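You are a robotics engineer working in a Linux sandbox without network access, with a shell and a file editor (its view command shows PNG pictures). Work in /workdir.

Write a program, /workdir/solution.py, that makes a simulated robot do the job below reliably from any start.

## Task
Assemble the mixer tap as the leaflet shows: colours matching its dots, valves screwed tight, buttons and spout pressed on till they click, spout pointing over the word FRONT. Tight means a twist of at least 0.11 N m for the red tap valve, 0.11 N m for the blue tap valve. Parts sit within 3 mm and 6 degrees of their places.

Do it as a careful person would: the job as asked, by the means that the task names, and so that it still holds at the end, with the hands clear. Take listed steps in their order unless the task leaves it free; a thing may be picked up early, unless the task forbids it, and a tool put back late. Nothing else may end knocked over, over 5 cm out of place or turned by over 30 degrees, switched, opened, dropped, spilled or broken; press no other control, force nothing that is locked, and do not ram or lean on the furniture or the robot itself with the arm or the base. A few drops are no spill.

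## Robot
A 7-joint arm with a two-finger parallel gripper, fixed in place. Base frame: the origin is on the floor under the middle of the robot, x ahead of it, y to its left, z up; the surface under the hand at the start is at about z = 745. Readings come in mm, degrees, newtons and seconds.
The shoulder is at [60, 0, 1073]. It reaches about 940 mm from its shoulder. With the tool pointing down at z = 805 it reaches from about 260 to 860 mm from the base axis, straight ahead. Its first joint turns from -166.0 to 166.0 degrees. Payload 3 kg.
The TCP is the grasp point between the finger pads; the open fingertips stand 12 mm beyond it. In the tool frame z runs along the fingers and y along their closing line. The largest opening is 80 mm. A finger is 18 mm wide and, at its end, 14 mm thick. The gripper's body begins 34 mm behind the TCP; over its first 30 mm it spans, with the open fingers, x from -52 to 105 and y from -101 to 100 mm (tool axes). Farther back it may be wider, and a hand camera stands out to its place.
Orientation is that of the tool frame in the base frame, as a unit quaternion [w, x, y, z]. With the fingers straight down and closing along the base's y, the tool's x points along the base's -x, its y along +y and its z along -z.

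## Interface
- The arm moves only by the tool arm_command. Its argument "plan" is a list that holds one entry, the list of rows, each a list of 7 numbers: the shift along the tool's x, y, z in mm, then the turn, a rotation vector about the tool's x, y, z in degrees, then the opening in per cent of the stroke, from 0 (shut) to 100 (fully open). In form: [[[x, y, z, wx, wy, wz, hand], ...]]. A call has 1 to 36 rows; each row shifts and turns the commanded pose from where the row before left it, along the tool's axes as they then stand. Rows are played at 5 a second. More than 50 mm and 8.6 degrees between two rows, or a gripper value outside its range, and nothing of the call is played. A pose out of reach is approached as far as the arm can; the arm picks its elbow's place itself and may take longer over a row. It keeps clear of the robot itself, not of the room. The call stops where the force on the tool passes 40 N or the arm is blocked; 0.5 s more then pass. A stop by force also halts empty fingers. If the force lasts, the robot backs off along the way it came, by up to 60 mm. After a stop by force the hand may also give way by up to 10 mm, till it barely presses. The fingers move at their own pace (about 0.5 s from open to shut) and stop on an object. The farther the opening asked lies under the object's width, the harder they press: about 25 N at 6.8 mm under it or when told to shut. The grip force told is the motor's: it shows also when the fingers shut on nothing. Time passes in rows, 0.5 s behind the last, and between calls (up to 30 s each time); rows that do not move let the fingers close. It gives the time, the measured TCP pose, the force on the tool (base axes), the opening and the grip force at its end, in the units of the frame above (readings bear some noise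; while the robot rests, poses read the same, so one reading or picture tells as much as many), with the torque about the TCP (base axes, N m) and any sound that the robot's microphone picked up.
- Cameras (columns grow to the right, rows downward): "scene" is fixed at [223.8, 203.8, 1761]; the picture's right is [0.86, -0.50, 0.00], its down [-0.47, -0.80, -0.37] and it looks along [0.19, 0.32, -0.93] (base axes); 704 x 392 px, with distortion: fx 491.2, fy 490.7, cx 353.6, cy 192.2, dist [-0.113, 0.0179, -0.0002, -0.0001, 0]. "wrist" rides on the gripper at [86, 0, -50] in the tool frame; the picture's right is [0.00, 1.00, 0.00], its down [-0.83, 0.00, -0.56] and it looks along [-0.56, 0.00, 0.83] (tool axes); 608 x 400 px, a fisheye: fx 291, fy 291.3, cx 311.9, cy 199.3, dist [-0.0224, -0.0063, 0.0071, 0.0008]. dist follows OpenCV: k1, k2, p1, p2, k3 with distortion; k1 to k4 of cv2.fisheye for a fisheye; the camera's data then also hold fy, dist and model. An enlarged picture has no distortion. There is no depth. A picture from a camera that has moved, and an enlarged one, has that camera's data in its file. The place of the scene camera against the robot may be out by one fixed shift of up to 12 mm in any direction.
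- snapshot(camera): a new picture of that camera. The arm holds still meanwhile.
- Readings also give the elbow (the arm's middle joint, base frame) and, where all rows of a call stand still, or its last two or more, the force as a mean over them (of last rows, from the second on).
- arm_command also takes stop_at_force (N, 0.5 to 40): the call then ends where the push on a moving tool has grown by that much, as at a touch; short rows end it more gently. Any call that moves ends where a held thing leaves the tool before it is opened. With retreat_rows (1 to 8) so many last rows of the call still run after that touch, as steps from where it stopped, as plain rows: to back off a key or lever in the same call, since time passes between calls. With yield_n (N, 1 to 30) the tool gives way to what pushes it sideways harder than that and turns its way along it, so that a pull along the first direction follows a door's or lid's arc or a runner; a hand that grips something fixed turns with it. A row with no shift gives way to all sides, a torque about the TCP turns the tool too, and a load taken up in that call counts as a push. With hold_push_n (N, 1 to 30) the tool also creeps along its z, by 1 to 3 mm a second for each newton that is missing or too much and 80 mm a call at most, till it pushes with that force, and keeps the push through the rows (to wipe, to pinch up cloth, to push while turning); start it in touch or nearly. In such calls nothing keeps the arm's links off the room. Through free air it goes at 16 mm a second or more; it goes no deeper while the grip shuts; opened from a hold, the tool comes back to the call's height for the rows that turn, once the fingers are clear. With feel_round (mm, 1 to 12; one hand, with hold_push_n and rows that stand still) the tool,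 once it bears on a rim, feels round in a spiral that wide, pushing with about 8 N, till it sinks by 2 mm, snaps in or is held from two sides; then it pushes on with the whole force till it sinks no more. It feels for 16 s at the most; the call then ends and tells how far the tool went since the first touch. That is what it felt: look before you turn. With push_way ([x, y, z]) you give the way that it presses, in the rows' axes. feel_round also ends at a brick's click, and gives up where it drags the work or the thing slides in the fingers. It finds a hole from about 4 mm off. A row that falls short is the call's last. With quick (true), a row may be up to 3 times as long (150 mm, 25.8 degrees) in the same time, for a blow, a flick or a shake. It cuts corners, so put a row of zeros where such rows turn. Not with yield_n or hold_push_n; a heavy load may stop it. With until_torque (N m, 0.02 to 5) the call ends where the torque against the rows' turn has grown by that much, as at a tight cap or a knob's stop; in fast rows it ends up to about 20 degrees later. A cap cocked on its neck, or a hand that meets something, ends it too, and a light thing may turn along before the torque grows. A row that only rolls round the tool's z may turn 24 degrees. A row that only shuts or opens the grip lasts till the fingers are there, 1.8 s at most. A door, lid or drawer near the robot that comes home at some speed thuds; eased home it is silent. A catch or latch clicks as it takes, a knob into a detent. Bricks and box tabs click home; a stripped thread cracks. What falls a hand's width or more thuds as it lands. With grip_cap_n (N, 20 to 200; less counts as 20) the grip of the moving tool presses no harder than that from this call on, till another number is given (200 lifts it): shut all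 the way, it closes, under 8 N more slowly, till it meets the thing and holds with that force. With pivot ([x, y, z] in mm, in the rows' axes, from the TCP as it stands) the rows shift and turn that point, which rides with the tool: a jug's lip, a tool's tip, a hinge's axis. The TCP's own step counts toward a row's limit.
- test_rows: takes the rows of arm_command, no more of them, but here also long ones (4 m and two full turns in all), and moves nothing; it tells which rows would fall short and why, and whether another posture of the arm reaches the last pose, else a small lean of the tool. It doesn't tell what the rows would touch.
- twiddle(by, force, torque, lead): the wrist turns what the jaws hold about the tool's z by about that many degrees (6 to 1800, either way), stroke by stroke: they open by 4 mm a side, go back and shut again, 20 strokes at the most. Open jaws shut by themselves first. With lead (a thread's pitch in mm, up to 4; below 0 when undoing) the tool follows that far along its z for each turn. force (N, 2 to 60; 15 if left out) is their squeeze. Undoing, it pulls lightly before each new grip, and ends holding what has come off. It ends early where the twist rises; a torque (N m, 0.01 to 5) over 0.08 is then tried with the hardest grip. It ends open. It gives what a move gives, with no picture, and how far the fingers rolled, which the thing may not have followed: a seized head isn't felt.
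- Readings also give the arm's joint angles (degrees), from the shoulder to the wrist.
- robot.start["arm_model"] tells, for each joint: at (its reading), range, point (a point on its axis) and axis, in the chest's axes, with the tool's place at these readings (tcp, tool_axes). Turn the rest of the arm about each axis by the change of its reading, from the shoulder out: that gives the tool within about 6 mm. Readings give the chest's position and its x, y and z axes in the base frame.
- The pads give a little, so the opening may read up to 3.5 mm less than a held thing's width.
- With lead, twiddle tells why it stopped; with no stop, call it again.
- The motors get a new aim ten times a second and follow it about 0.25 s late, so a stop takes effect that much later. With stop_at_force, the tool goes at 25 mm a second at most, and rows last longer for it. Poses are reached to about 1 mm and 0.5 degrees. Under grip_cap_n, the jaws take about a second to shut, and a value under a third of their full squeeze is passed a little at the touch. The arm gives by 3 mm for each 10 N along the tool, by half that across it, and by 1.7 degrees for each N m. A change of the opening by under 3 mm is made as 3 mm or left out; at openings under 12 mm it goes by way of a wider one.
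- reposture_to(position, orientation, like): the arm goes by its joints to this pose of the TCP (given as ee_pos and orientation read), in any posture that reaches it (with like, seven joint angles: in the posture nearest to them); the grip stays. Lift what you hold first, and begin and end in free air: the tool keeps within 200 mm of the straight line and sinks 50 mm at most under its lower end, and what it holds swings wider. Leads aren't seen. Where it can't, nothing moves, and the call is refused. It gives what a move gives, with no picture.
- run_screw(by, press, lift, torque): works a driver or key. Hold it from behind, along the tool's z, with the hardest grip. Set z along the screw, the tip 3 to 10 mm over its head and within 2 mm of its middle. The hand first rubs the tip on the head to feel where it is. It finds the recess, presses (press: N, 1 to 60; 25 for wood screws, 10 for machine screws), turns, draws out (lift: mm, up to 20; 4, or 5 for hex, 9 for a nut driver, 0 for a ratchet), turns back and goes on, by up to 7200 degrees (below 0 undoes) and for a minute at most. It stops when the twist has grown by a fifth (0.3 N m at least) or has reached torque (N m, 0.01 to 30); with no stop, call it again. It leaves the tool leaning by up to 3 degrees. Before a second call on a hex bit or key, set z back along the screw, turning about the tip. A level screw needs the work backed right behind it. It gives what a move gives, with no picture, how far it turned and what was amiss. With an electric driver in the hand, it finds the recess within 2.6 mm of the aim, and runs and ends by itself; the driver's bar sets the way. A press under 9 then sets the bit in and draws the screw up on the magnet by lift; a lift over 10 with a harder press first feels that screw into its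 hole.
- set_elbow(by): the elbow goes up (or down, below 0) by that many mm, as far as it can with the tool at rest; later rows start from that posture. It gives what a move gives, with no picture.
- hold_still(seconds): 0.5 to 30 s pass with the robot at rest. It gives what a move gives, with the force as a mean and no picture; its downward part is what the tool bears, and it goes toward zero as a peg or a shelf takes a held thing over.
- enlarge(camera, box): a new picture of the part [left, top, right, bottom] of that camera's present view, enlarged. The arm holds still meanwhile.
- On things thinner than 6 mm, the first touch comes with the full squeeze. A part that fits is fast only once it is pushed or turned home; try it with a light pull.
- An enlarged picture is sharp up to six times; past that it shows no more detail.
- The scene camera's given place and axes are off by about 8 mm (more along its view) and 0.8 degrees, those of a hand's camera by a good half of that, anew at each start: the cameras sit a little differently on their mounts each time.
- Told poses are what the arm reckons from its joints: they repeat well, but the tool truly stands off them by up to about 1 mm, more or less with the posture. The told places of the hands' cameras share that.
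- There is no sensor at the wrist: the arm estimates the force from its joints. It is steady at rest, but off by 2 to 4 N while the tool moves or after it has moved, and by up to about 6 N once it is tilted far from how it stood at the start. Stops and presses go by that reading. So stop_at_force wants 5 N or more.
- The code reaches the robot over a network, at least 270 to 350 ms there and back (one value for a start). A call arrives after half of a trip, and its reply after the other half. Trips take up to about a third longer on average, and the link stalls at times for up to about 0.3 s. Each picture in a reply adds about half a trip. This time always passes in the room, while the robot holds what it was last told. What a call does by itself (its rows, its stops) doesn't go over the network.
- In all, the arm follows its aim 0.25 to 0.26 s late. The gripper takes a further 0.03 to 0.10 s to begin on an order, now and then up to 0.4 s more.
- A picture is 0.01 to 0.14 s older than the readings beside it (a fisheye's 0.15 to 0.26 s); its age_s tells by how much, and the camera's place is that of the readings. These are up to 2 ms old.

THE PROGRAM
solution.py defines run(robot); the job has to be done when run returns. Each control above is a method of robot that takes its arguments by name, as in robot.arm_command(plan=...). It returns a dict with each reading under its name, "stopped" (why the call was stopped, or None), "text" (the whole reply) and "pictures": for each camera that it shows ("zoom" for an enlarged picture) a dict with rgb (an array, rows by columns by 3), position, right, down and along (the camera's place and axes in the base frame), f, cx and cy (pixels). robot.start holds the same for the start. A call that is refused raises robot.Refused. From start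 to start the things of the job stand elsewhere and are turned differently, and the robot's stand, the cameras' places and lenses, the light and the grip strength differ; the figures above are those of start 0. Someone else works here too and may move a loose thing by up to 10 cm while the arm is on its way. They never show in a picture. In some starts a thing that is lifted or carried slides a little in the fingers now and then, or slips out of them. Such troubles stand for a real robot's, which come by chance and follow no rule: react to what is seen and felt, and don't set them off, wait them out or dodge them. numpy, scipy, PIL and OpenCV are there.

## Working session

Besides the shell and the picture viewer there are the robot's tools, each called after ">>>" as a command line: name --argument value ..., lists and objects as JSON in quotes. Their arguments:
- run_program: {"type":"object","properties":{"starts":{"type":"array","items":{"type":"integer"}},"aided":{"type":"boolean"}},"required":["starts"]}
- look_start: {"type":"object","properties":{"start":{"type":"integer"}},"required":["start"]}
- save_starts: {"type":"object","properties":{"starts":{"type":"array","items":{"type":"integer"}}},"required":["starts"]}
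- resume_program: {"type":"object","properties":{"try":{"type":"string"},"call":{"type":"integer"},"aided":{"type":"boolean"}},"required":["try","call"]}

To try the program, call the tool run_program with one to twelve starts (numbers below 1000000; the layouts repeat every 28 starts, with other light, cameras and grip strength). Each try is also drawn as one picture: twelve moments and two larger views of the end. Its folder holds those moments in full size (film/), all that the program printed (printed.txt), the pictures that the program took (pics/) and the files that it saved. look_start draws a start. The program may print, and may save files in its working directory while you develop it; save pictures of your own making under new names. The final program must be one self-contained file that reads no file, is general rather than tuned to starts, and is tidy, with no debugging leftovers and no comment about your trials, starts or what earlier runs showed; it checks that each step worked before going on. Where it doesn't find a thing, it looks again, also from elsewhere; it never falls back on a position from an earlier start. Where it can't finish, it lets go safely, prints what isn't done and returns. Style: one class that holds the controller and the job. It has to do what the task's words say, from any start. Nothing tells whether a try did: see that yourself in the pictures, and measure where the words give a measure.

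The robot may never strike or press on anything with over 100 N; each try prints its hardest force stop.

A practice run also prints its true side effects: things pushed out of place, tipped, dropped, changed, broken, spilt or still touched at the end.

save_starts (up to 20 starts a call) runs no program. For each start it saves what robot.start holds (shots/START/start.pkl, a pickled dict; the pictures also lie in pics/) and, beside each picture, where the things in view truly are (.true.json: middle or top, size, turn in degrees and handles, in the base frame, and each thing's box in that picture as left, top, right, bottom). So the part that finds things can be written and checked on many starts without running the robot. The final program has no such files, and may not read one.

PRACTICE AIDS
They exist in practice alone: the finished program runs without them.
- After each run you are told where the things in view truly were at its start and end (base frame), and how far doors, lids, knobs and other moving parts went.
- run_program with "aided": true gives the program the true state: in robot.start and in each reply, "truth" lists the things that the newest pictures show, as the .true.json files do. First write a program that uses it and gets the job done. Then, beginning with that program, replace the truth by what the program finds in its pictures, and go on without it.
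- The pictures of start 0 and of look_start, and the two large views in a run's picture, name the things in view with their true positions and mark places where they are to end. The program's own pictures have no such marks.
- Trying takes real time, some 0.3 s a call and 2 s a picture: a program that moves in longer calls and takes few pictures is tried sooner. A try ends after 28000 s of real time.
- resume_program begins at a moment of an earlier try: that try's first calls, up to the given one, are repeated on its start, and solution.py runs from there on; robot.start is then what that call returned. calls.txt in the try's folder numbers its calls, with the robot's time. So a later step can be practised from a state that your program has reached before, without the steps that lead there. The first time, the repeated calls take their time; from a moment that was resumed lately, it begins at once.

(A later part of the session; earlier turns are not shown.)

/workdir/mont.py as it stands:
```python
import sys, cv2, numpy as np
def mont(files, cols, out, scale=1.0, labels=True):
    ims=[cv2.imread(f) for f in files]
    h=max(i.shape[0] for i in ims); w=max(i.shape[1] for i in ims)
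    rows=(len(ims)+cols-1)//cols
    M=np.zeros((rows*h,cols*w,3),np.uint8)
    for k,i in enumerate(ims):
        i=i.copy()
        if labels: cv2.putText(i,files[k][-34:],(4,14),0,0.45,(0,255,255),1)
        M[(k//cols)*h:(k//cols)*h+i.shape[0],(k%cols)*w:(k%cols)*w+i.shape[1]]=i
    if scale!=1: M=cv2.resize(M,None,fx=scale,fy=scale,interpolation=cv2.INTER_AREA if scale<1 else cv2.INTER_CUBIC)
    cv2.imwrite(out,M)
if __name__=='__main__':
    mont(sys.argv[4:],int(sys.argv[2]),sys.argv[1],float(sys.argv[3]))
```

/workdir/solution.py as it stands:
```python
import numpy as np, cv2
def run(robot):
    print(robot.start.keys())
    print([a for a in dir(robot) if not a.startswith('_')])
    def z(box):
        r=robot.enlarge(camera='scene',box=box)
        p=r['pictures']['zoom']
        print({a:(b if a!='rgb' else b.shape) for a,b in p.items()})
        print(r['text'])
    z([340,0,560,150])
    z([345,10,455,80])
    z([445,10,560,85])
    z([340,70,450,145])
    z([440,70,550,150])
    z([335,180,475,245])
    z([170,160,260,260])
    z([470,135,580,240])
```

View /workdir/pics/m1.png

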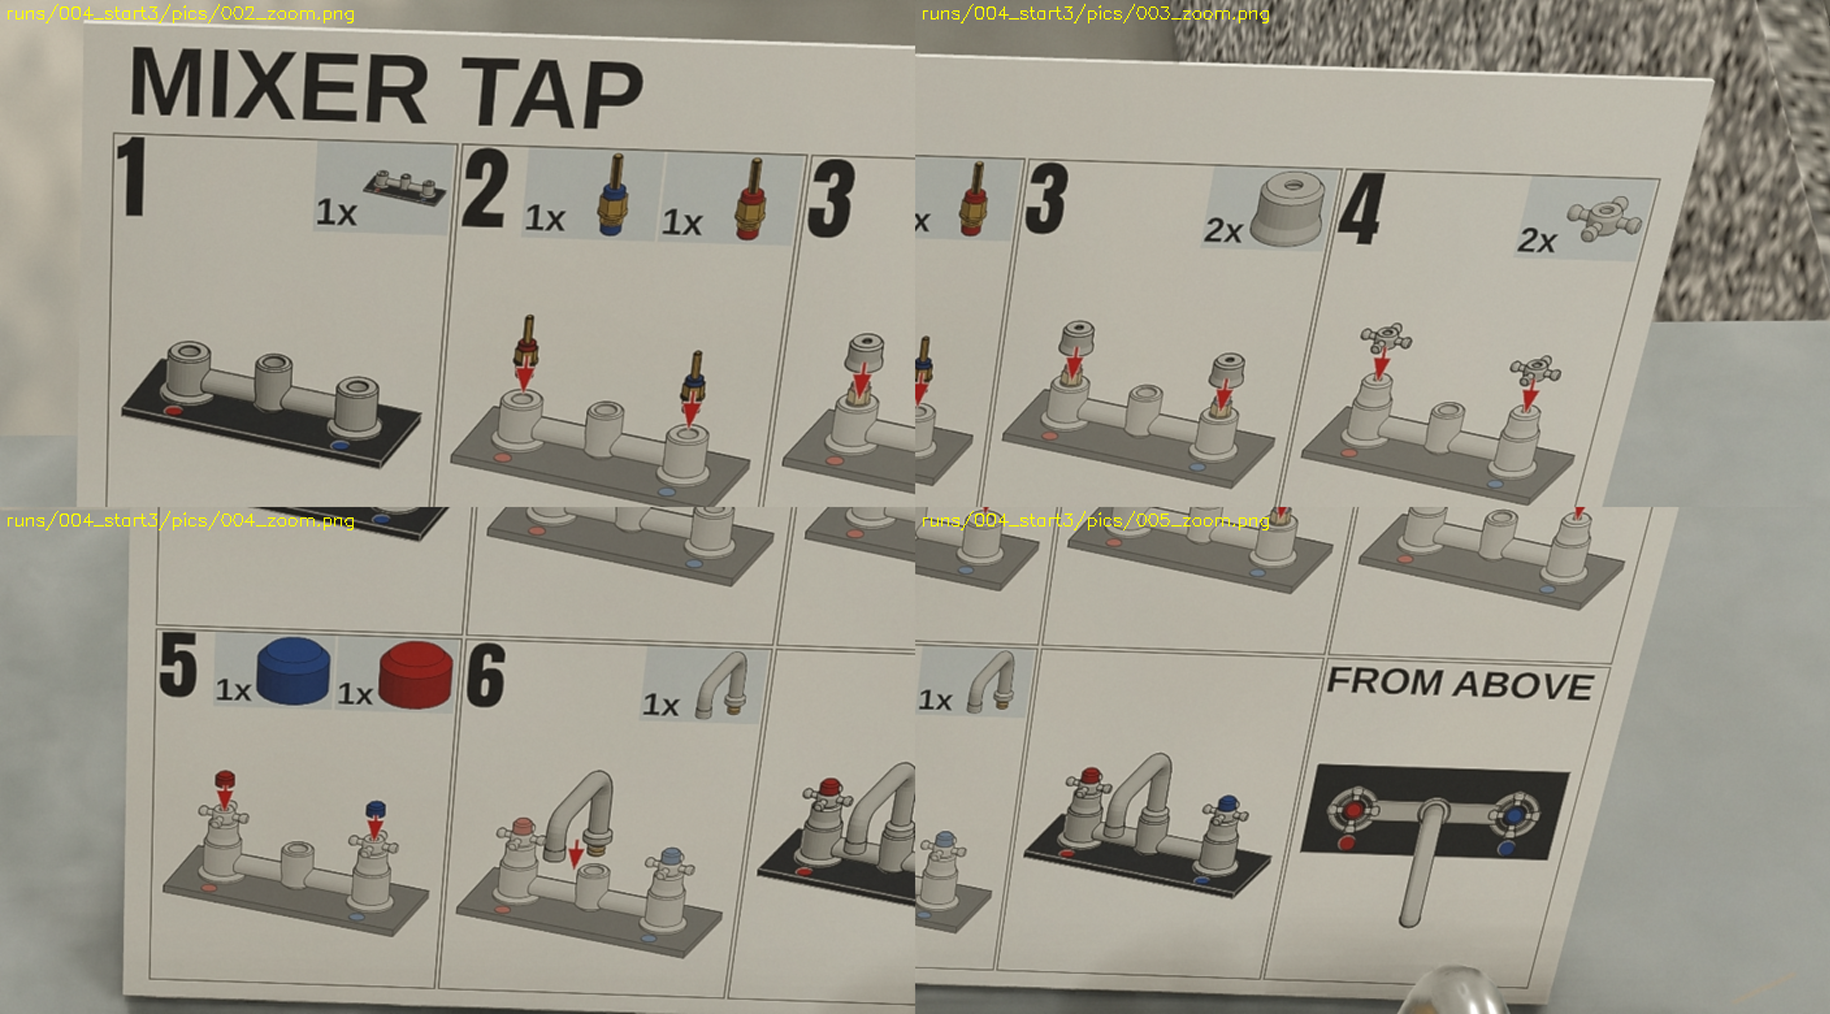

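View /workdir/pics/m2.png

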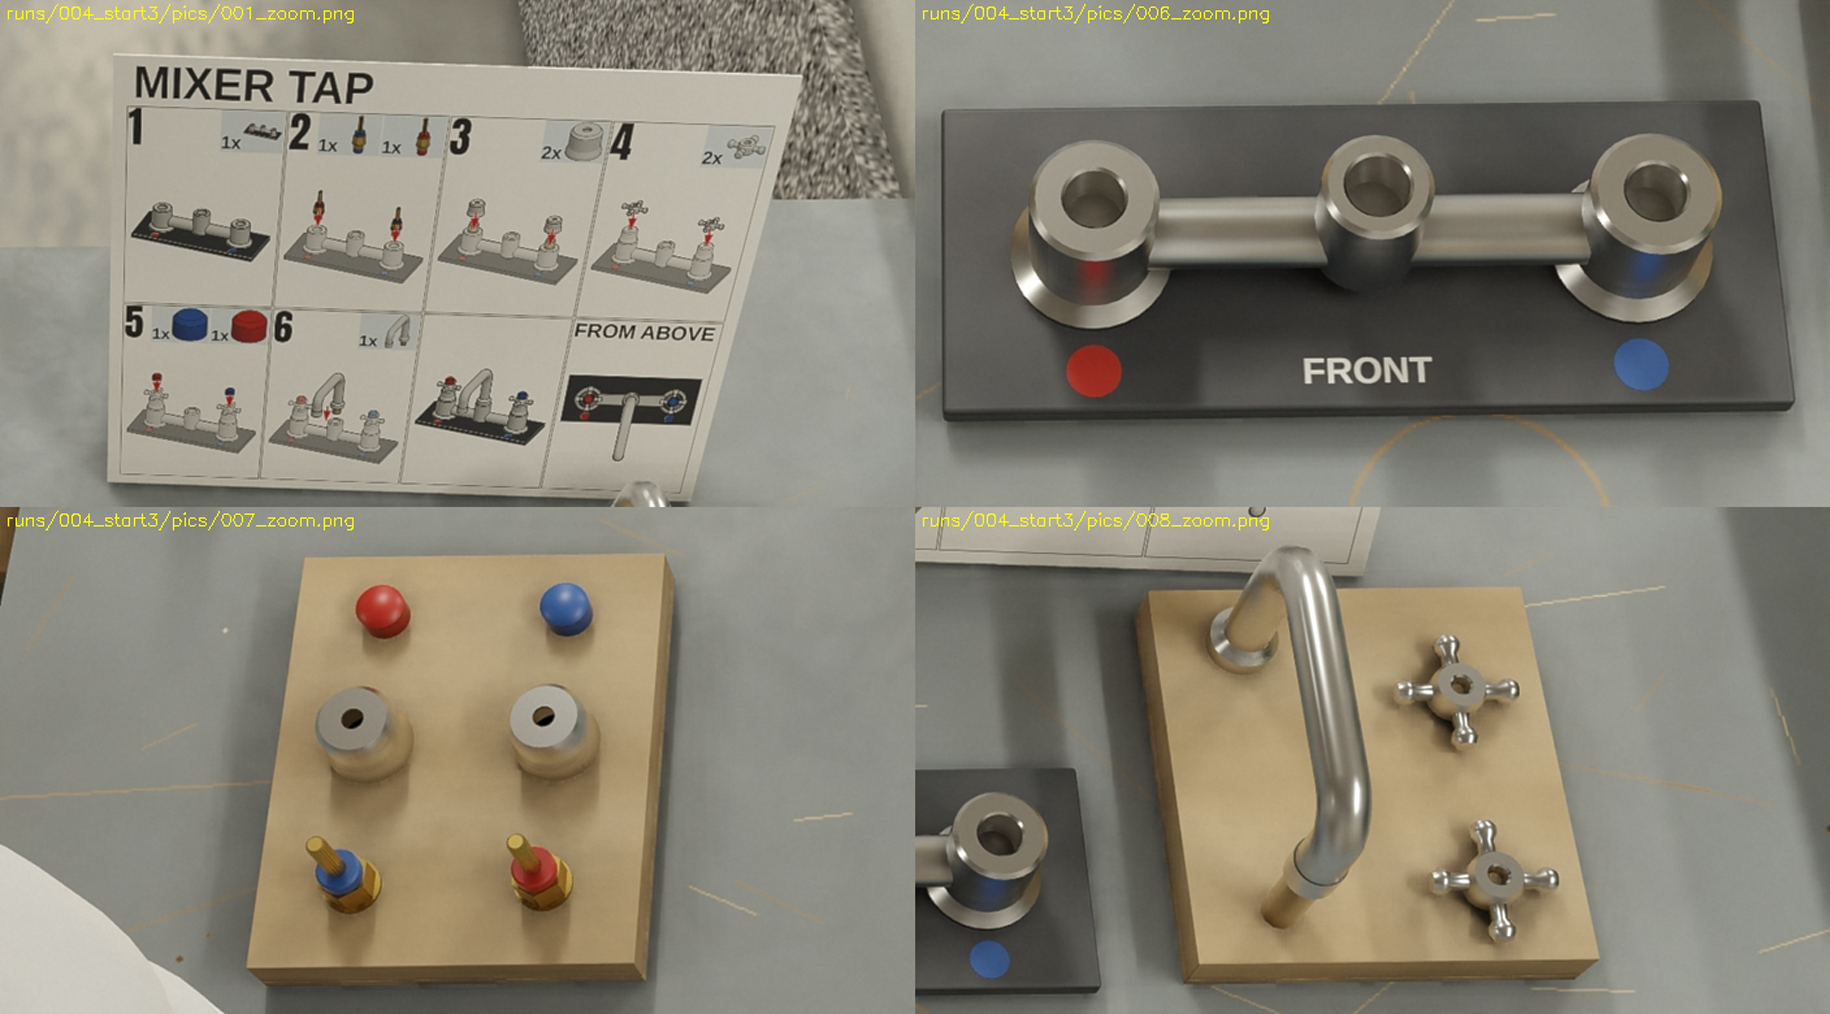

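View /workdir/runs/004_start3/film.png

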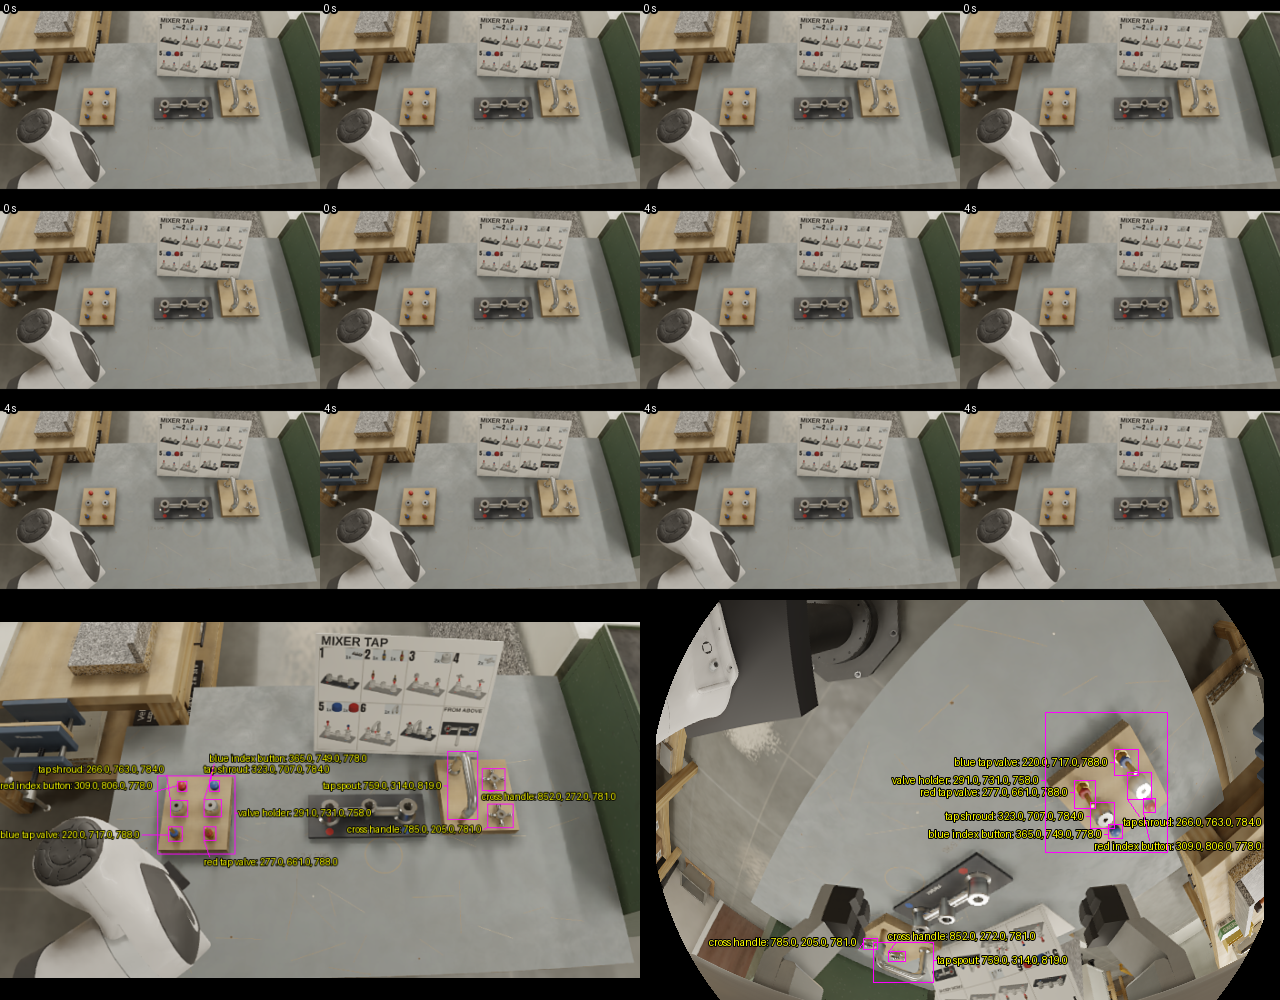

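```bash
cd /workdir; python3 - <<'E'
import json,pickle,numpy as np
for s in range(28):
    d=pickle.load(open(f'shots/{s}/start.pkl','rb'))
    T={}
    for c in ('scene','wrist'):
        for x in json.load(open(f'shots/{s}/pics/000_{c}.true.json'))['things']:
            T[(x['name'],tuple(x['centre']))]=x
    t=list(T.values())
    print(s,np.round(d['ee_pos']),np.round(d['pictures']['scene']['position']))
    def ab(c):
        return [int(round((c[0]+c[1])/2**.5)), int(round((c[0]-c[1])/2**.5))]
    print('   ',' '.join(f"{x['name'].replace('tap ','').replace('index ','')}{ab(x['centre'])}{int(x['yaw'])}" for x in sorted(t,key=lambda x:x['name'])))
print({x['name']:(x['size'],x['foot_top_z']) for x in t})
E
python3 mont.py pics/m1.png 3 0.85 shots/{14,15,16,17,18,19,20,21,22,23,24,25,26,27}/pics/000_scene.png
```

```text
0 [ 398.  394. 1035.] [ 224.  204. 1761.]
    blue button[747, -305]-46 blue valve[624, -386]-46 cross handle[650, 360]-45 cross handle[745, 360]-45 mixer leaflet[945, -61]-41 red button[749, -384]-46 red valve[623, -306]-46 spout holder[710, 315]-45 body[665, 45]-45 shroud[688, -305]-46 shroud[689, -385]-46 spout[709, 265]-45
1 [ 444.  319. 1031.] [-135.  735. 1544.]
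    blue button[752, -284]-38 blue valve[619, -349]-38 cross handle[659, 447]-41 cross handle[754, 441]-41 mixer leaflet[916, 11]-47 red button[744, -363]-38 red valve[629, -269]-38 spout holder[716, 398]-41 body[665, 95]-45 shroud[693, -277]-38 shroud[684, -357]-38 spout[711, 348]-41
2 [  68.  535. 1060.] [ 345.  262. 1793.]
    blue button[753, -255]-50 blue valve[635, -345]-50 cross handle[651, 410]-45 cross handle[745, 410]-45 red button[760, -334]-50 red valve[629, -265]-50 shroud[694, -260]-50 shroud[700, -339]-50 spout[709, 315]-45 valve holder[692, -300]-50
3 [ 134.  487. 1092.] [ 201.  226. 1770.]
    blue button[788, -272]-45 blue valve[663, -351]-45 cross handle[700, 410]-45 cross handle[795, 410]-45 red button[788, -351]-45 red valve[663, -272]-45 shroud[728, -272]-45 shroud[728, -351]-45 spout[759, 315]-45 valve holder[723, -311]-45
4 [ 196.  369. 1094.] [ 702. -251. 1396.]
    blue button[740, -319]-45 blue valve[616, -400]-45 cross handle[650, 360]-45 cross handle[745, 360]-45 red button[741, -399]-45 red valve[616, -319]-45 shroud[681, -319]-45 shroud[681, -400]-45 spout[709, 265]-45
5 [ 200.  321. 1069.] [-352.  668. 1887.]
    blue button[781, -335]-36 blue valve[644, -394]-36 cross handle[700, 361]-45 cross handle[795, 360]-45 red button[768, -414]-36 red valve[657, -315]-36 shroud[721, -325]-36 shroud[709, -404]-36 spout[759, 265]-45
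6 [ -47.  407. 1026.] [ 284.   85. 1835.]
    blue button[791, -240]-36 blue valve[656, -300]-36 cross handle[700, 460]-45 cross handle[795, 460]-45 red button[779, -318]-36 red valve[668, -220]-36 shroud[733, -231]-36 shroud[721, -309]-36 spout[759, 366]-45
7 [ 354.  433. 1058.] [ 571. -344. 1404.]
    blue button[759, -285]-35 blue valve[622, -342]-35 cross handle[651, 410]-45 cross handle[745, 410]-45 red button[745, -364]-35 red valve[636, -262]-35 body[665, 95]-45 shroud[700, -274]-35 shroud[685, -353]-35 spout[709, 315]-45 valve holder[687, -313]-35
8 [ -38.  401. 1041.] [ 235.  278. 1838.]
    blue button[737, -390]-37 blue valve[602, -452]-37 cross handle[650, 310]-45 cross handle[745, 310]-45 red button[725, -470]-37 red valve[613, -373]-37 shroud[677, -382]-37 shroud[666, -461]-37 spout[709, 215]-45
9 [ 434.  276. 1012.] [ 405.  165. 1796.]
    blue button[755, -209]-47 blue valve[634, -294]-47 cross handle[650, 460]-45 cross handle[745, 460]-45 red button[759, -289]-47 red valve[630, -214]-47 spout holder[710, 416]-45 body[665, 145]-45 shroud[695, -211]-47 shroud[699, -291]-47 spout[709, 365]-45
10 [ 478.  229. 1105.] [ 259.  319. 1779.]
    blue button[810, -247]-43 blue valve[682, -323]-43 cross handle[700, 410]-45 cross handle[795, 410]-45 red button[808, -327]-43 red valve[684, -243]-43 body[715, 95]-45 shroud[750, -245]-43 shroud[747, -326]-43 spout[759, 315]-45
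11 [ 410.  254. 1081.] [ 318.  213. 1812.]
    blue button[748, -335]-40 blue valve[617, -405]-40 cross handle[659, 399]-46 cross handle[754, 401]-46 red button[742, -414]-40 red valve[624, -325]-40 body[665, 45]-45 shroud[689, -330]-40 shroud[682, -409]-40 spout[721, 305]-46
12 [ 344.  441. 1054.] [-336.  492. 1129.]
    blue button[727, -163]-44 blue valve[600, -241]-44 cross handle[650, 510]-45 cross handle[745, 510]-45 red button[725, -243]-44 red valve[602, -161]-44 body[665, 195]-45 shroud[667, -162]-44 shroud[665, -243]-44 spout[709, 415]-45 valve holder[661, -202]-44
13 [ 327.  318. 1110.] [-636.  680. 1300.]
    blue button[752, -209]-44 blue valve[626, -287]-44 cross handle[662, 489]-49 cross handle[757, 496]-49 red button[751, -288]-44 red valve[627, -207]-44 body[665, 145]-45 shroud[692, -208]-44 shroud[691, -288]-44 spout[728, 398]-49
14 [ 398.  224. 1107.] [ 395.  162. 1792.]
    blue button[732, -156]-44 blue valve[605, -233]-44 cross handle[650, 510]-45 cross handle[745, 510]-45 red button[730, -235]-44 red valve[607, -153]-44 body[665, 195]-45 shroud[672, -155]-44 shroud[670, -235]-44 spout[709, 415]-45
15 [ 384.  374. 1078.] [ 428.   15. 1865.]
    blue button[737, 399]-81 blue valve[682, 260]-81 cross handle[170, 820]-90 cross handle[237, 887]-90 red button[783, 334]-81 red valve[635, 325]-81 shroud[687, 363]-81 shroud[734, 298]-81 spout[279, 795]-90
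16 [ 502.  186. 1094.] [ 195.  354. 1787.]
    blue button[749, -226]-44 blue valve[622, -304]-44 cross handle[650, 460]-45 cross handle[745, 460]-45 red button[747, -306]-44 red valve[623, -224]-44 spout holder[710, 414]-45 body[665, 145]-45 shroud[689, -225]-44 shroud[688, -305]-44 spout[709, 365]-45
17 [ 506.  191. 1050.] [ 220.  302. 1792.]
    blue button[753, -251]-47 blue valve[631, -336]-47 cross handle[651, 410]-45 cross handle[745, 410]-45 red button[756, -332]-47 red valve[629, -255]-47 spout holder[710, 365]-45 body[665, 95]-45 shroud[693, -253]-47 shroud[696, -334]-47 spout[709, 315]-45
18 [ 112.  548. 1055.] [ 291.  267. 1801.]
    blue button[759, -230]-41 blue valve[629, -301]-41 cross handle[650, 460]-45 cross handle[745, 460]-45 red button[754, -310]-41 red valve[634, -221]-41 shroud[699, -226]-41 shroud[694, -306]-41 spout[709, 365]-45 valve holder[692, -266]-41
19 [ 206.  358. 1036.] [ 881. -392. 1159.]
    blue button[740, -229]-38 blue valve[606, -292]-38 cross handle[650, 460]-45 cross handle[745, 460]-45 red button[730, -308]-38 red valve[616, -213]-38 shroud[681, -221]-38 shroud[670, -300]-38 spout[709, 365]-45 valve holder[670, -260]-38
20 [-123.  423. 1064.] [ 212.  277. 1860.]
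    blue button[767, -377]-20 blue valve[620, -395]-20 cross handle[650, 360]-45 cross handle[745, 360]-45 red button[733, -449]-20 red valve[654, -323]-20 shroud[713, -351]-20 shroud[679, -423]-20 spout[709, 265]-45
21 [ 364.   92. 1097.] [-248.  730. 1392.]
    blue button[801, -257]-46 blue valve[678, -339]-46 cross handle[700, 410]-45 cross handle[795, 410]-45 red button[803, -336]-46 red valve[676, -259]-46 shroud[741, -257]-46 shroud[743, -337]-46 spout[759, 315]-45
22 [ 407.  150. 1113.] [ 252.  234. 1778.]
    blue button[781, -228]-40 blue valve[649, -297]-40 cross handle[700, 460]-45 cross handle[795, 460]-45 red button[773, -308]-40 red valve[655, -217]-40 shroud[721, -223]-40 shroud[713, -302]-40 spout[759, 366]-45
23 [ 138.  393. 1102.] [ 343.   63. 1760.]
    blue button[735, -182]-40 blue valve[604, -252]-40 cross handle[650, 510]-45 cross handle[745, 510]-45 red button[728, -262]-40 red valve[610, -173]-40 shroud[675, -177]-40 shroud[668, -257]-40 spout[709, 415]-45
24 [ 418.  135. 1071.] [ 174.  363. 1775.]
    blue button[798, -268]-39 blue valve[665, -334]-39 cross handle[700, 410]-45 cross handle[795, 410]-45 red button[789, -348]-39 red valve[674, -254]-39 shroud[738, -262]-39 shroud[730, -341]-39 spout[759, 315]-45
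25 [ 388.  222. 1053.] [ 304.  160. 1777.]
    blue button[742, -206]-53 blue valve[631, -304]-53 cross handle[650, 460]-45 cross handle[745, 460]-45 red button[754, -286]-53 red valve[619, -224]-53 body[665, 145]-45 shroud[683, -215]-53 shroud[694, -294]-53 spout[709, 365]-45
26 [ -64.  443. 1036.] [ 111.  319. 1790.]
    blue button[735, -305]-45 blue valve[610, -385]-45 cross handle[650, 360]-45 cross handle[745, 360]-45 red button[735, -385]-45 red valve[610, -305]-45 shroud[675, -305]-45 shroud[675, -385]-45 spout[709, 265]-45
27 [ 196.  358. 1045.] [ 210.  260. 1771.]
    blue button[753, -349]-45 blue valve[627, -428]-45 cross handle[650, 310]-45 cross handle[745, 310]-45 red button[752, -429]-45 red valve[628, -348]-45 body[665, -5]-45 shroud[693, -348]-45 shroud[692, -428]-45 spout[709, 215]-45
{'tap shroud': ([36.0, 36.0, 27.0], [771.0, 798.0]), 'cross handle': ([58.0, 58.0, 16.0], [773.0, 789.0]), 'red tap valve': ([24.0, 24.0, 70.0], [753.0, 823.0]), 'red index button': ([21.0, 21.0, 14.0], [771.0, 785.0]), 'blue tap valve': ([24.0, 24.0, 70.0], [753.0, 823.0]), 'blue index button': ([21.0, 21.0, 14.0], [771.0, 785.0]), 'tap spout': ([32.0, 164.0, 133.0], [753.0, 886.0]), 'tap body': ([280.0, 110.0, 70.0], [745.0, 815.0])}
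```

View /workdir/pics/m1.png

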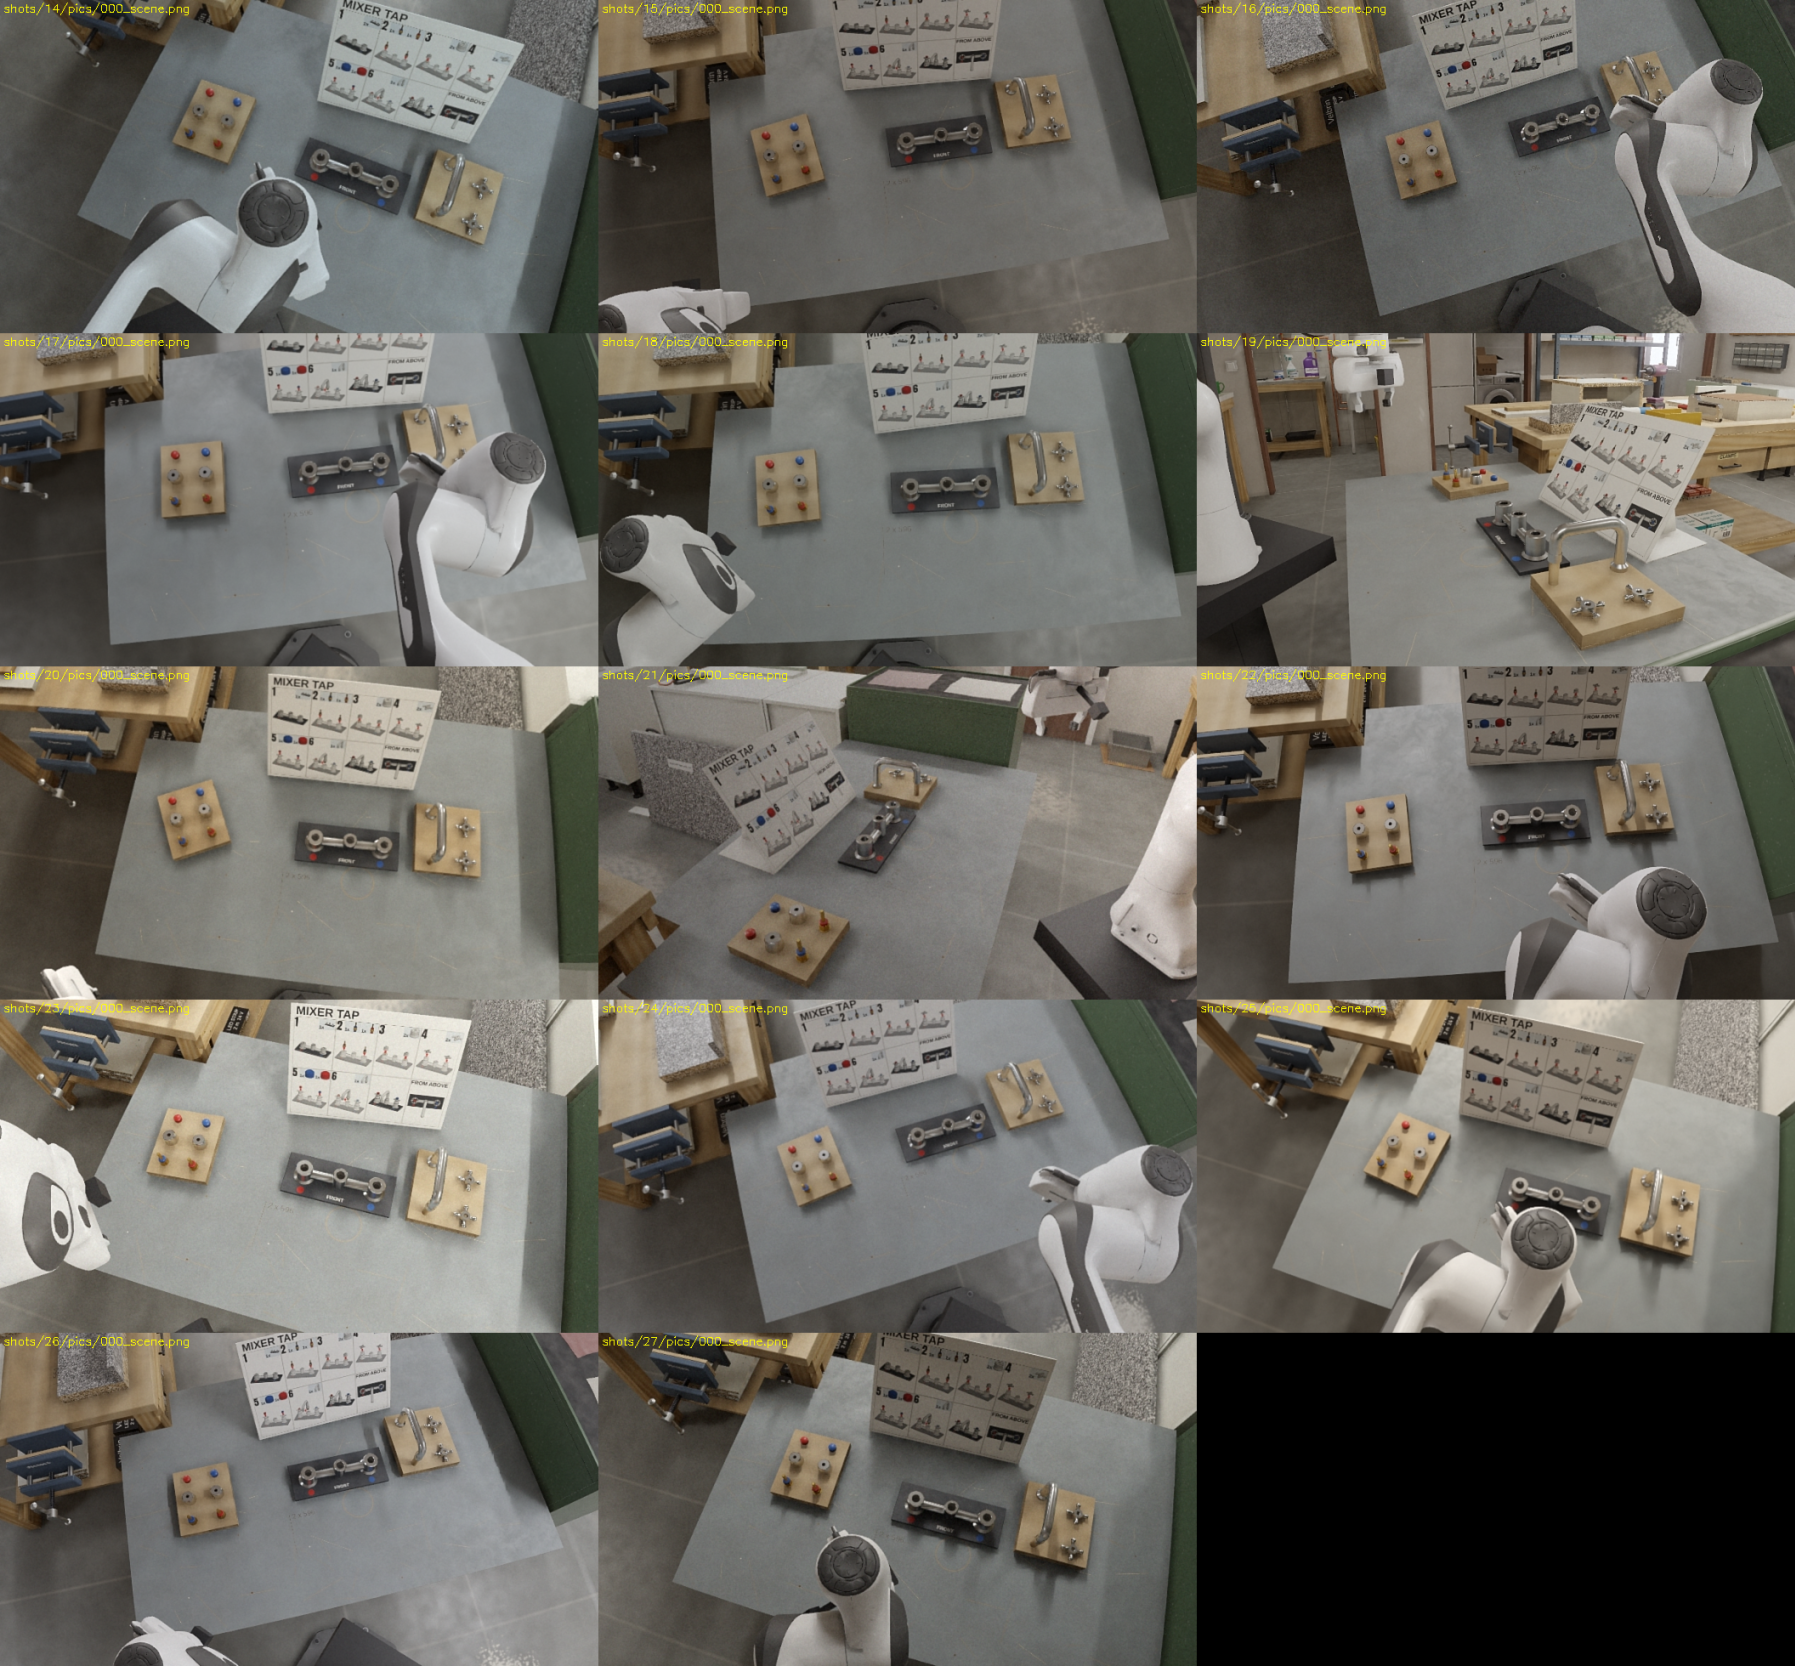

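```bash
cd /workdir; mkdir -p dev; cat > dev/base.py <<'E'
import numpy as np, cv2, time, pickle
from scipy.spatial.transform import Rotation as Rot
np.set_printoptions(precision=2,suppress=True,linewidth=170)
def ori(yaw,lean=0.0):
    return Rot.from_euler('z',yaw,degrees=True).as_matrix()@np.diag([1.,-1,-1])@Rot.from_euler('y',lean,degrees=True).as_matrix()
def yl(R):
    yaw=np.degrees(np.arctan2(R[0,1],-R[1,1]))
    Q=ori(yaw).T@R
    return yaw,np.degrees(np.arctan2(Q[0,2],Q[2,2]))
def wrap(a): return (a+180)%360-180
class B:
    def __init__(s,robot):
        s.robot=robot; s.truth={}; s.note(robot.start); s.hand=100 if s.r['opening']>70 else 0
    def note(s,r,say=None):
        if 'ee_pos' in r:
            s.r=r; s.p=np.array(r['ee_pos']); w,x,y,z=r['orientation']; s.R=Rot.from_quat([x,y,z,w]).as_matrix()
        if say is not None:
            print('--',say,'t',r.get('t'),'p',r.get('ee_pos'),'yl',np.array(yl(s.R)),'F',r.get('force'),'T',r.get('torque'),'open',r.get('opening'),r.get('grip_force'),'q',r.get('joint angles'),'stopped',r['stopped'],list(r.get('pictures',{})))
            ex=[l for l in r['text'].split('\n') if l.split(':')[0] not in ('t','ee_pos','orientation','force','torque','opening','grip_force','joint angles','elbow','chest position','chest axes')]
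            if ex: print('      ',ex)
        return r
    def things(s,name,r=None):
        return [t for t in (r or s.r)['truth'] if name in t['name']]
    def rows(s,poses,hand):
        out=[];p,R=s.p,s.R
        for q,Q in poses:
            out.append([*map(float,R.T@(q-p)),*map(float,Rot.from_matrix(R.T@Q).as_rotvec(degrees=True)),float(hand)])
            p,R=q,Q
        return out
    def go(s,p,yaw=None,lean=None,hand=None,step=40,turn=8,say='go',**kw):
        if hand is not None: s.hand=hand
        p=np.array(p,float); y0,l0=yl(s.R)
        yaw=y0 if yaw is None else yaw; lean=l0 if lean is None else lean
        az=lambda v: np.degrees(np.arctan2(v[1],v[0]-60))
        rel0=(y0-az(s.p)+60)%360-60; rel1=(yaw-az(p)+60)%360-60
        if rel0>280-0: rel0-=0
        dy=rel1-rel0+wrap(az(p)-az(s.p))
        n=int(np.ceil(max(np.linalg.norm(p-s.p)/step,np.hypot(dy,lean-l0)/turn,1)))
        poses=[(s.p+(p-s.p)*k/n,ori(y0+dy*k/n,l0+(lean-l0)*k/n)) for k in range(1,n+1)]
        while poses:
            r=s.note(s.robot.arm_command(plan=[s.rows(poses[:36],s.hand)],**kw),say); poses=poses[36:]
            if r['stopped']: break
        return r
    def still(s,n=3,hand=None,say='still',**kw):
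        if hand is not None: s.hand=hand
        return s.note(s.robot.arm_command(plan=[[[0,0,0,0,0,0,s.hand]]*n],**kw),say)
    def view(s,target,dist,yaw,lean,**kw):
        R=ori(yaw,lean); c=np.array(target,float)-dist*(R@[-0.56,0,0.83])
        return s.go(c-R@[86,0,-50],yaw,lean,**kw)
    def zoom(s,target,size,cam='wrist'):
        P=s.robot.snapshot(camera=cam)['pictures'][cam] if cam not in s.r.get('pictures',{}) else s.r['pictures'][cam]
        d=np.array(target)-P['position']; v=np.array([d@P['right'],d@P['down'],d@P['along']])
        if cam=='wrist':
            th=np.arctan2(np.hypot(*v[:2]),v[2]); u=np.array([P['cx'],P['cy']])+P['f']*th*v[:2]/max(np.hypot(*v[:2]),1e-6)
        else: u=np.array([P['cx'],P['cy']])+P['f']*v[:2]/v[2]
        h=P['f']*size/np.linalg.norm(d)/2
        H,W=P['rgb'].shape[:2]
        box=[int(max(0,u[0]-h)),int(max(0,u[1]-h)),int(min(W,u[0]+h)),int(min(H,u[1]+h))]
        r=s.robot.enlarge(camera=cam,box=box); Z=r['pictures']['zoom']
        print('zoom',box,r['text'],{a:(b if a!='rgb' else b.shape) for a,b in Z.items()})
        return Z
E
cat > dev/e1.py <<'E'
def run(robot):
    s=B(robot)
    print(robot.start['truth'])
    body=np.array([537,403,815.]); ex=np.array([1,-1,0])/2**.5; ey=np.array([1,1,0])/2**.5
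    T={t['name']+str(i):np.array(t['centre']) for i,t in enumerate(robot.start['truth'])}
    print(T)
    t0=time.time()
    s.view(body,330,225,0); print(time.time()-t0); print(s.r.keys())
    s.still()
    s.zoom(body,320)
    s.view(body,330,45,34)
    s.zoom(body,320)
    s.view(body-90*ex,200,45,34)
    s.zoom(body-90*ex,80)
    s.view(body,200,45,34)
    s.zoom(body,80)
    v=np.array([264,635,800.])
    s.go([400,480,1000],60,30)
    s.view(v,330,72,34)
    s.zoom([265,707,780],250)
    s.go([250,560,900],252,0)
    s.view(v,150,252,-15)
    s.zoom(v,90)
    s.go([400,480,1000],252,0)
    s.go([550,250,1000],20,30)
    h=np.array([750,170,789.])
    s.view(h,250,14,34)
    s.zoom(h,80)
    s.zoom([724,278,830],220)
E
cat > mk.sh <<'E'
#!/bin/bash
cat /workdir/dev/base.py /workdir/dev/$1.py > /workdir/solution.py
E
chmod +x mk.sh; ./mk.sh e1
```

```text
(no output)
```

>>> run_program --starts '[7]' --aided true

```text
start 7: the program ran to its end; ended at 43 s after 28 calls; force stops 0; side effects: none; picture: runs/005_start7/film.png
truly, at the start (base frame, mm): tap shroud middle [301.0, 689.0, 784.0], turned -35.0 degrees; cross handle middle [750.0, 170.0, 781.0], turned -45.0 degrees; tap shroud middle [235.0, 734.0, 784.0], turned -35.0 degrees; cross handle middle [817.0, 237.0, 781.0], turned -45.0 degrees; red tap valve middle [264.0, 635.0, 788.0], turned -35.0 degrees; red index button middle [269.0, 784.0, 778.0], turned -35.0 degrees; blue tap valve middle [198.0, 681.0, 788.0], turned -35.0 degrees; blue index button middle [335.0, 738.0, 778.0], turned -35.0 degrees; tap spout middle [724.0, 278.0, 819.0], turned -45.0 degrees; tap body middle [537.0, 403.0, 780.0], turned -45.0 degrees; valve holder middle [265.0, 707.0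, 758.0], turned -35.0 degrees
truly, at the end (base frame, mm): tap shroud middle [301.0, 689.0, 784.0], turned -35.0 degrees; cross handle middle [750.0, 170.0, 781.0], turned -45.0 degrees; tap shroud middle [235.0, 734.0, 784.0], turned -35.0 degrees; cross handle middle [817.0, 237.0, 781.0], turned -45.0 degrees; red tap valve middle [264.0, 635.0, 788.0], turned -35.0 degrees; blue tap valve middle [198.0, 681.0, 788.0], turned -35.0 degrees; blue index button middle [335.0, 738.0, 778.0], turned -35.0 degrees; tap spout middle [724.0, 278.0, 819.0], turned -45.0 degrees; spout holder middle [760.0, 244.0, 781.0], turned -45.0 degrees; tap body middle [537.0, 403.0, 780.0], turned -45.0 degrees; mixer tap leaflet middle [736.0, 601.0, 878.0], turned -43.0 degrees
6.5, 'cy': 586.5, 'age_s': 0.195, 'rgb': (608, 608, 3)}
-- go t 28.7 p [250.0, 560.5, 900.8] yl [-107.98   -0.16] F [0.1, -0.2, 0.3] T [0.1, 0.07, 0.06] open 79.9 0.0 q [-51.2, -39.9, 117.9, 115.3, 45.3, 53.0, -29.8] stopped None []
       ["joints allow a turn about the tool's z of: [110.0, -200.0]"]
-- go t 29.9 p [259.1, 618.5, 873.2] yl [-108.15  -14.83] F [-1.4, 0.8, -0.2] T [-0.32, -0.07, -0.16] open 79.9 0.0 q [-56.9, -44.4, 126.7, 111.8, 59.5, 36.5, -37.1] stopped None []
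       ["joints allow a turn about the tool's z of: [160.0, -190.0]"]
zoom [225, 110, 398, 283] 3.28 times; it has an f, cx and cy of its own {'position': array([228.6, 526.9, 899.6]), 'right': array([-0.95,  0.31, -0.  ]), 'down': array([0.2 , 0.62, 0.76]), 'along': array([ 0.24,  0.72, -0.65]), 'f': 955.3, 'cx': 305.4, 'cy': 314.1, 'age_s': 0.208, 'rgb': (608, 608, 3)}
-- go t 33.0 p [399.6, 479.9, 998.5] yl [-108.23   -0.36] F [-0.1, 0.1, 0.4] T [-0.15, 0.03, -0.05] open 79.9 0.0 q [-59.0, -32.4, 105.8, 113.6, 36.4, 61.6, -41.3] stopped None []
       ["joints allow a turn about the tool's z of: [170.0, -180.0]"]
-- go t 39.6 p [541.0, 265.5, 1001.4] yl [35.84 27.79] F [-1.3, -0.3, -0.3] T [0.17, -0.17, 0.04] open 79.9 0.1 q [-60.8, -57.6, 83.6, 135.7, 87.7, 55.1, 118.7] stopped None []
       ['out of reach, approached as far as the arm can: row 29 (row 29: joint 7 at its end (1 is at the shoulder); short by 9.0 mm and 8.0 degrees)', "joints allow a turn about the tool's z of: [0.0, -330.0]"]
-- go t 41.2 p [615.0, 217.7, 978.6] yl [26.09 31.03] F [0.0, -0.9, -0.1] T [0.08, -0.12, 0.04] open 79.9 0.0 q [-77.0, -52.7, 94.0, 128.6, 90.8, 45.6, 118.7] stopped None []
       ['out of reach, approached as far as the arm can: row 3 (row 3: joint 7 at its end (1 is at the shoulder); short by 11.0 mm and 1.0 degrees)', "joints allow a turn about the tool's z of: [0.0, -330.0]"]
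zoom [374, 93, 452, 170] 6.17 times; it has an f, cx and cy of its own {'position': array([ 657.3,  239.4, 1066.4]), 'right': array([ 0.44, -0.9 ,  0.  ]), 'down': array([-0.9 , -0.44,  0.06]), 'along': array([-0.05, -0.03, -1.  ]), 'f': 1795.5, 'cx': -391.0, 'cy': 774.4, 'age_s': 0.21, 'rgb': (608, 608, 3)}
zoom [175, 0, 433, 220] 1.76 times; it has an f, cx and cy of its own {'position': array([ 657.3,  239.4, 1066.4]), 'right': array([ 0.44, -0.9 ,  0.  ]), 'down': array([-0.9 , -0.44,  0.06]), 'along': array([-0.05, -0.03, -1.  ]), 'f': 512.3, 'cx': 326.4, 'cy': 521.4, 'age_s': 0.206, 'rgb': (608, 608, 3)}
```

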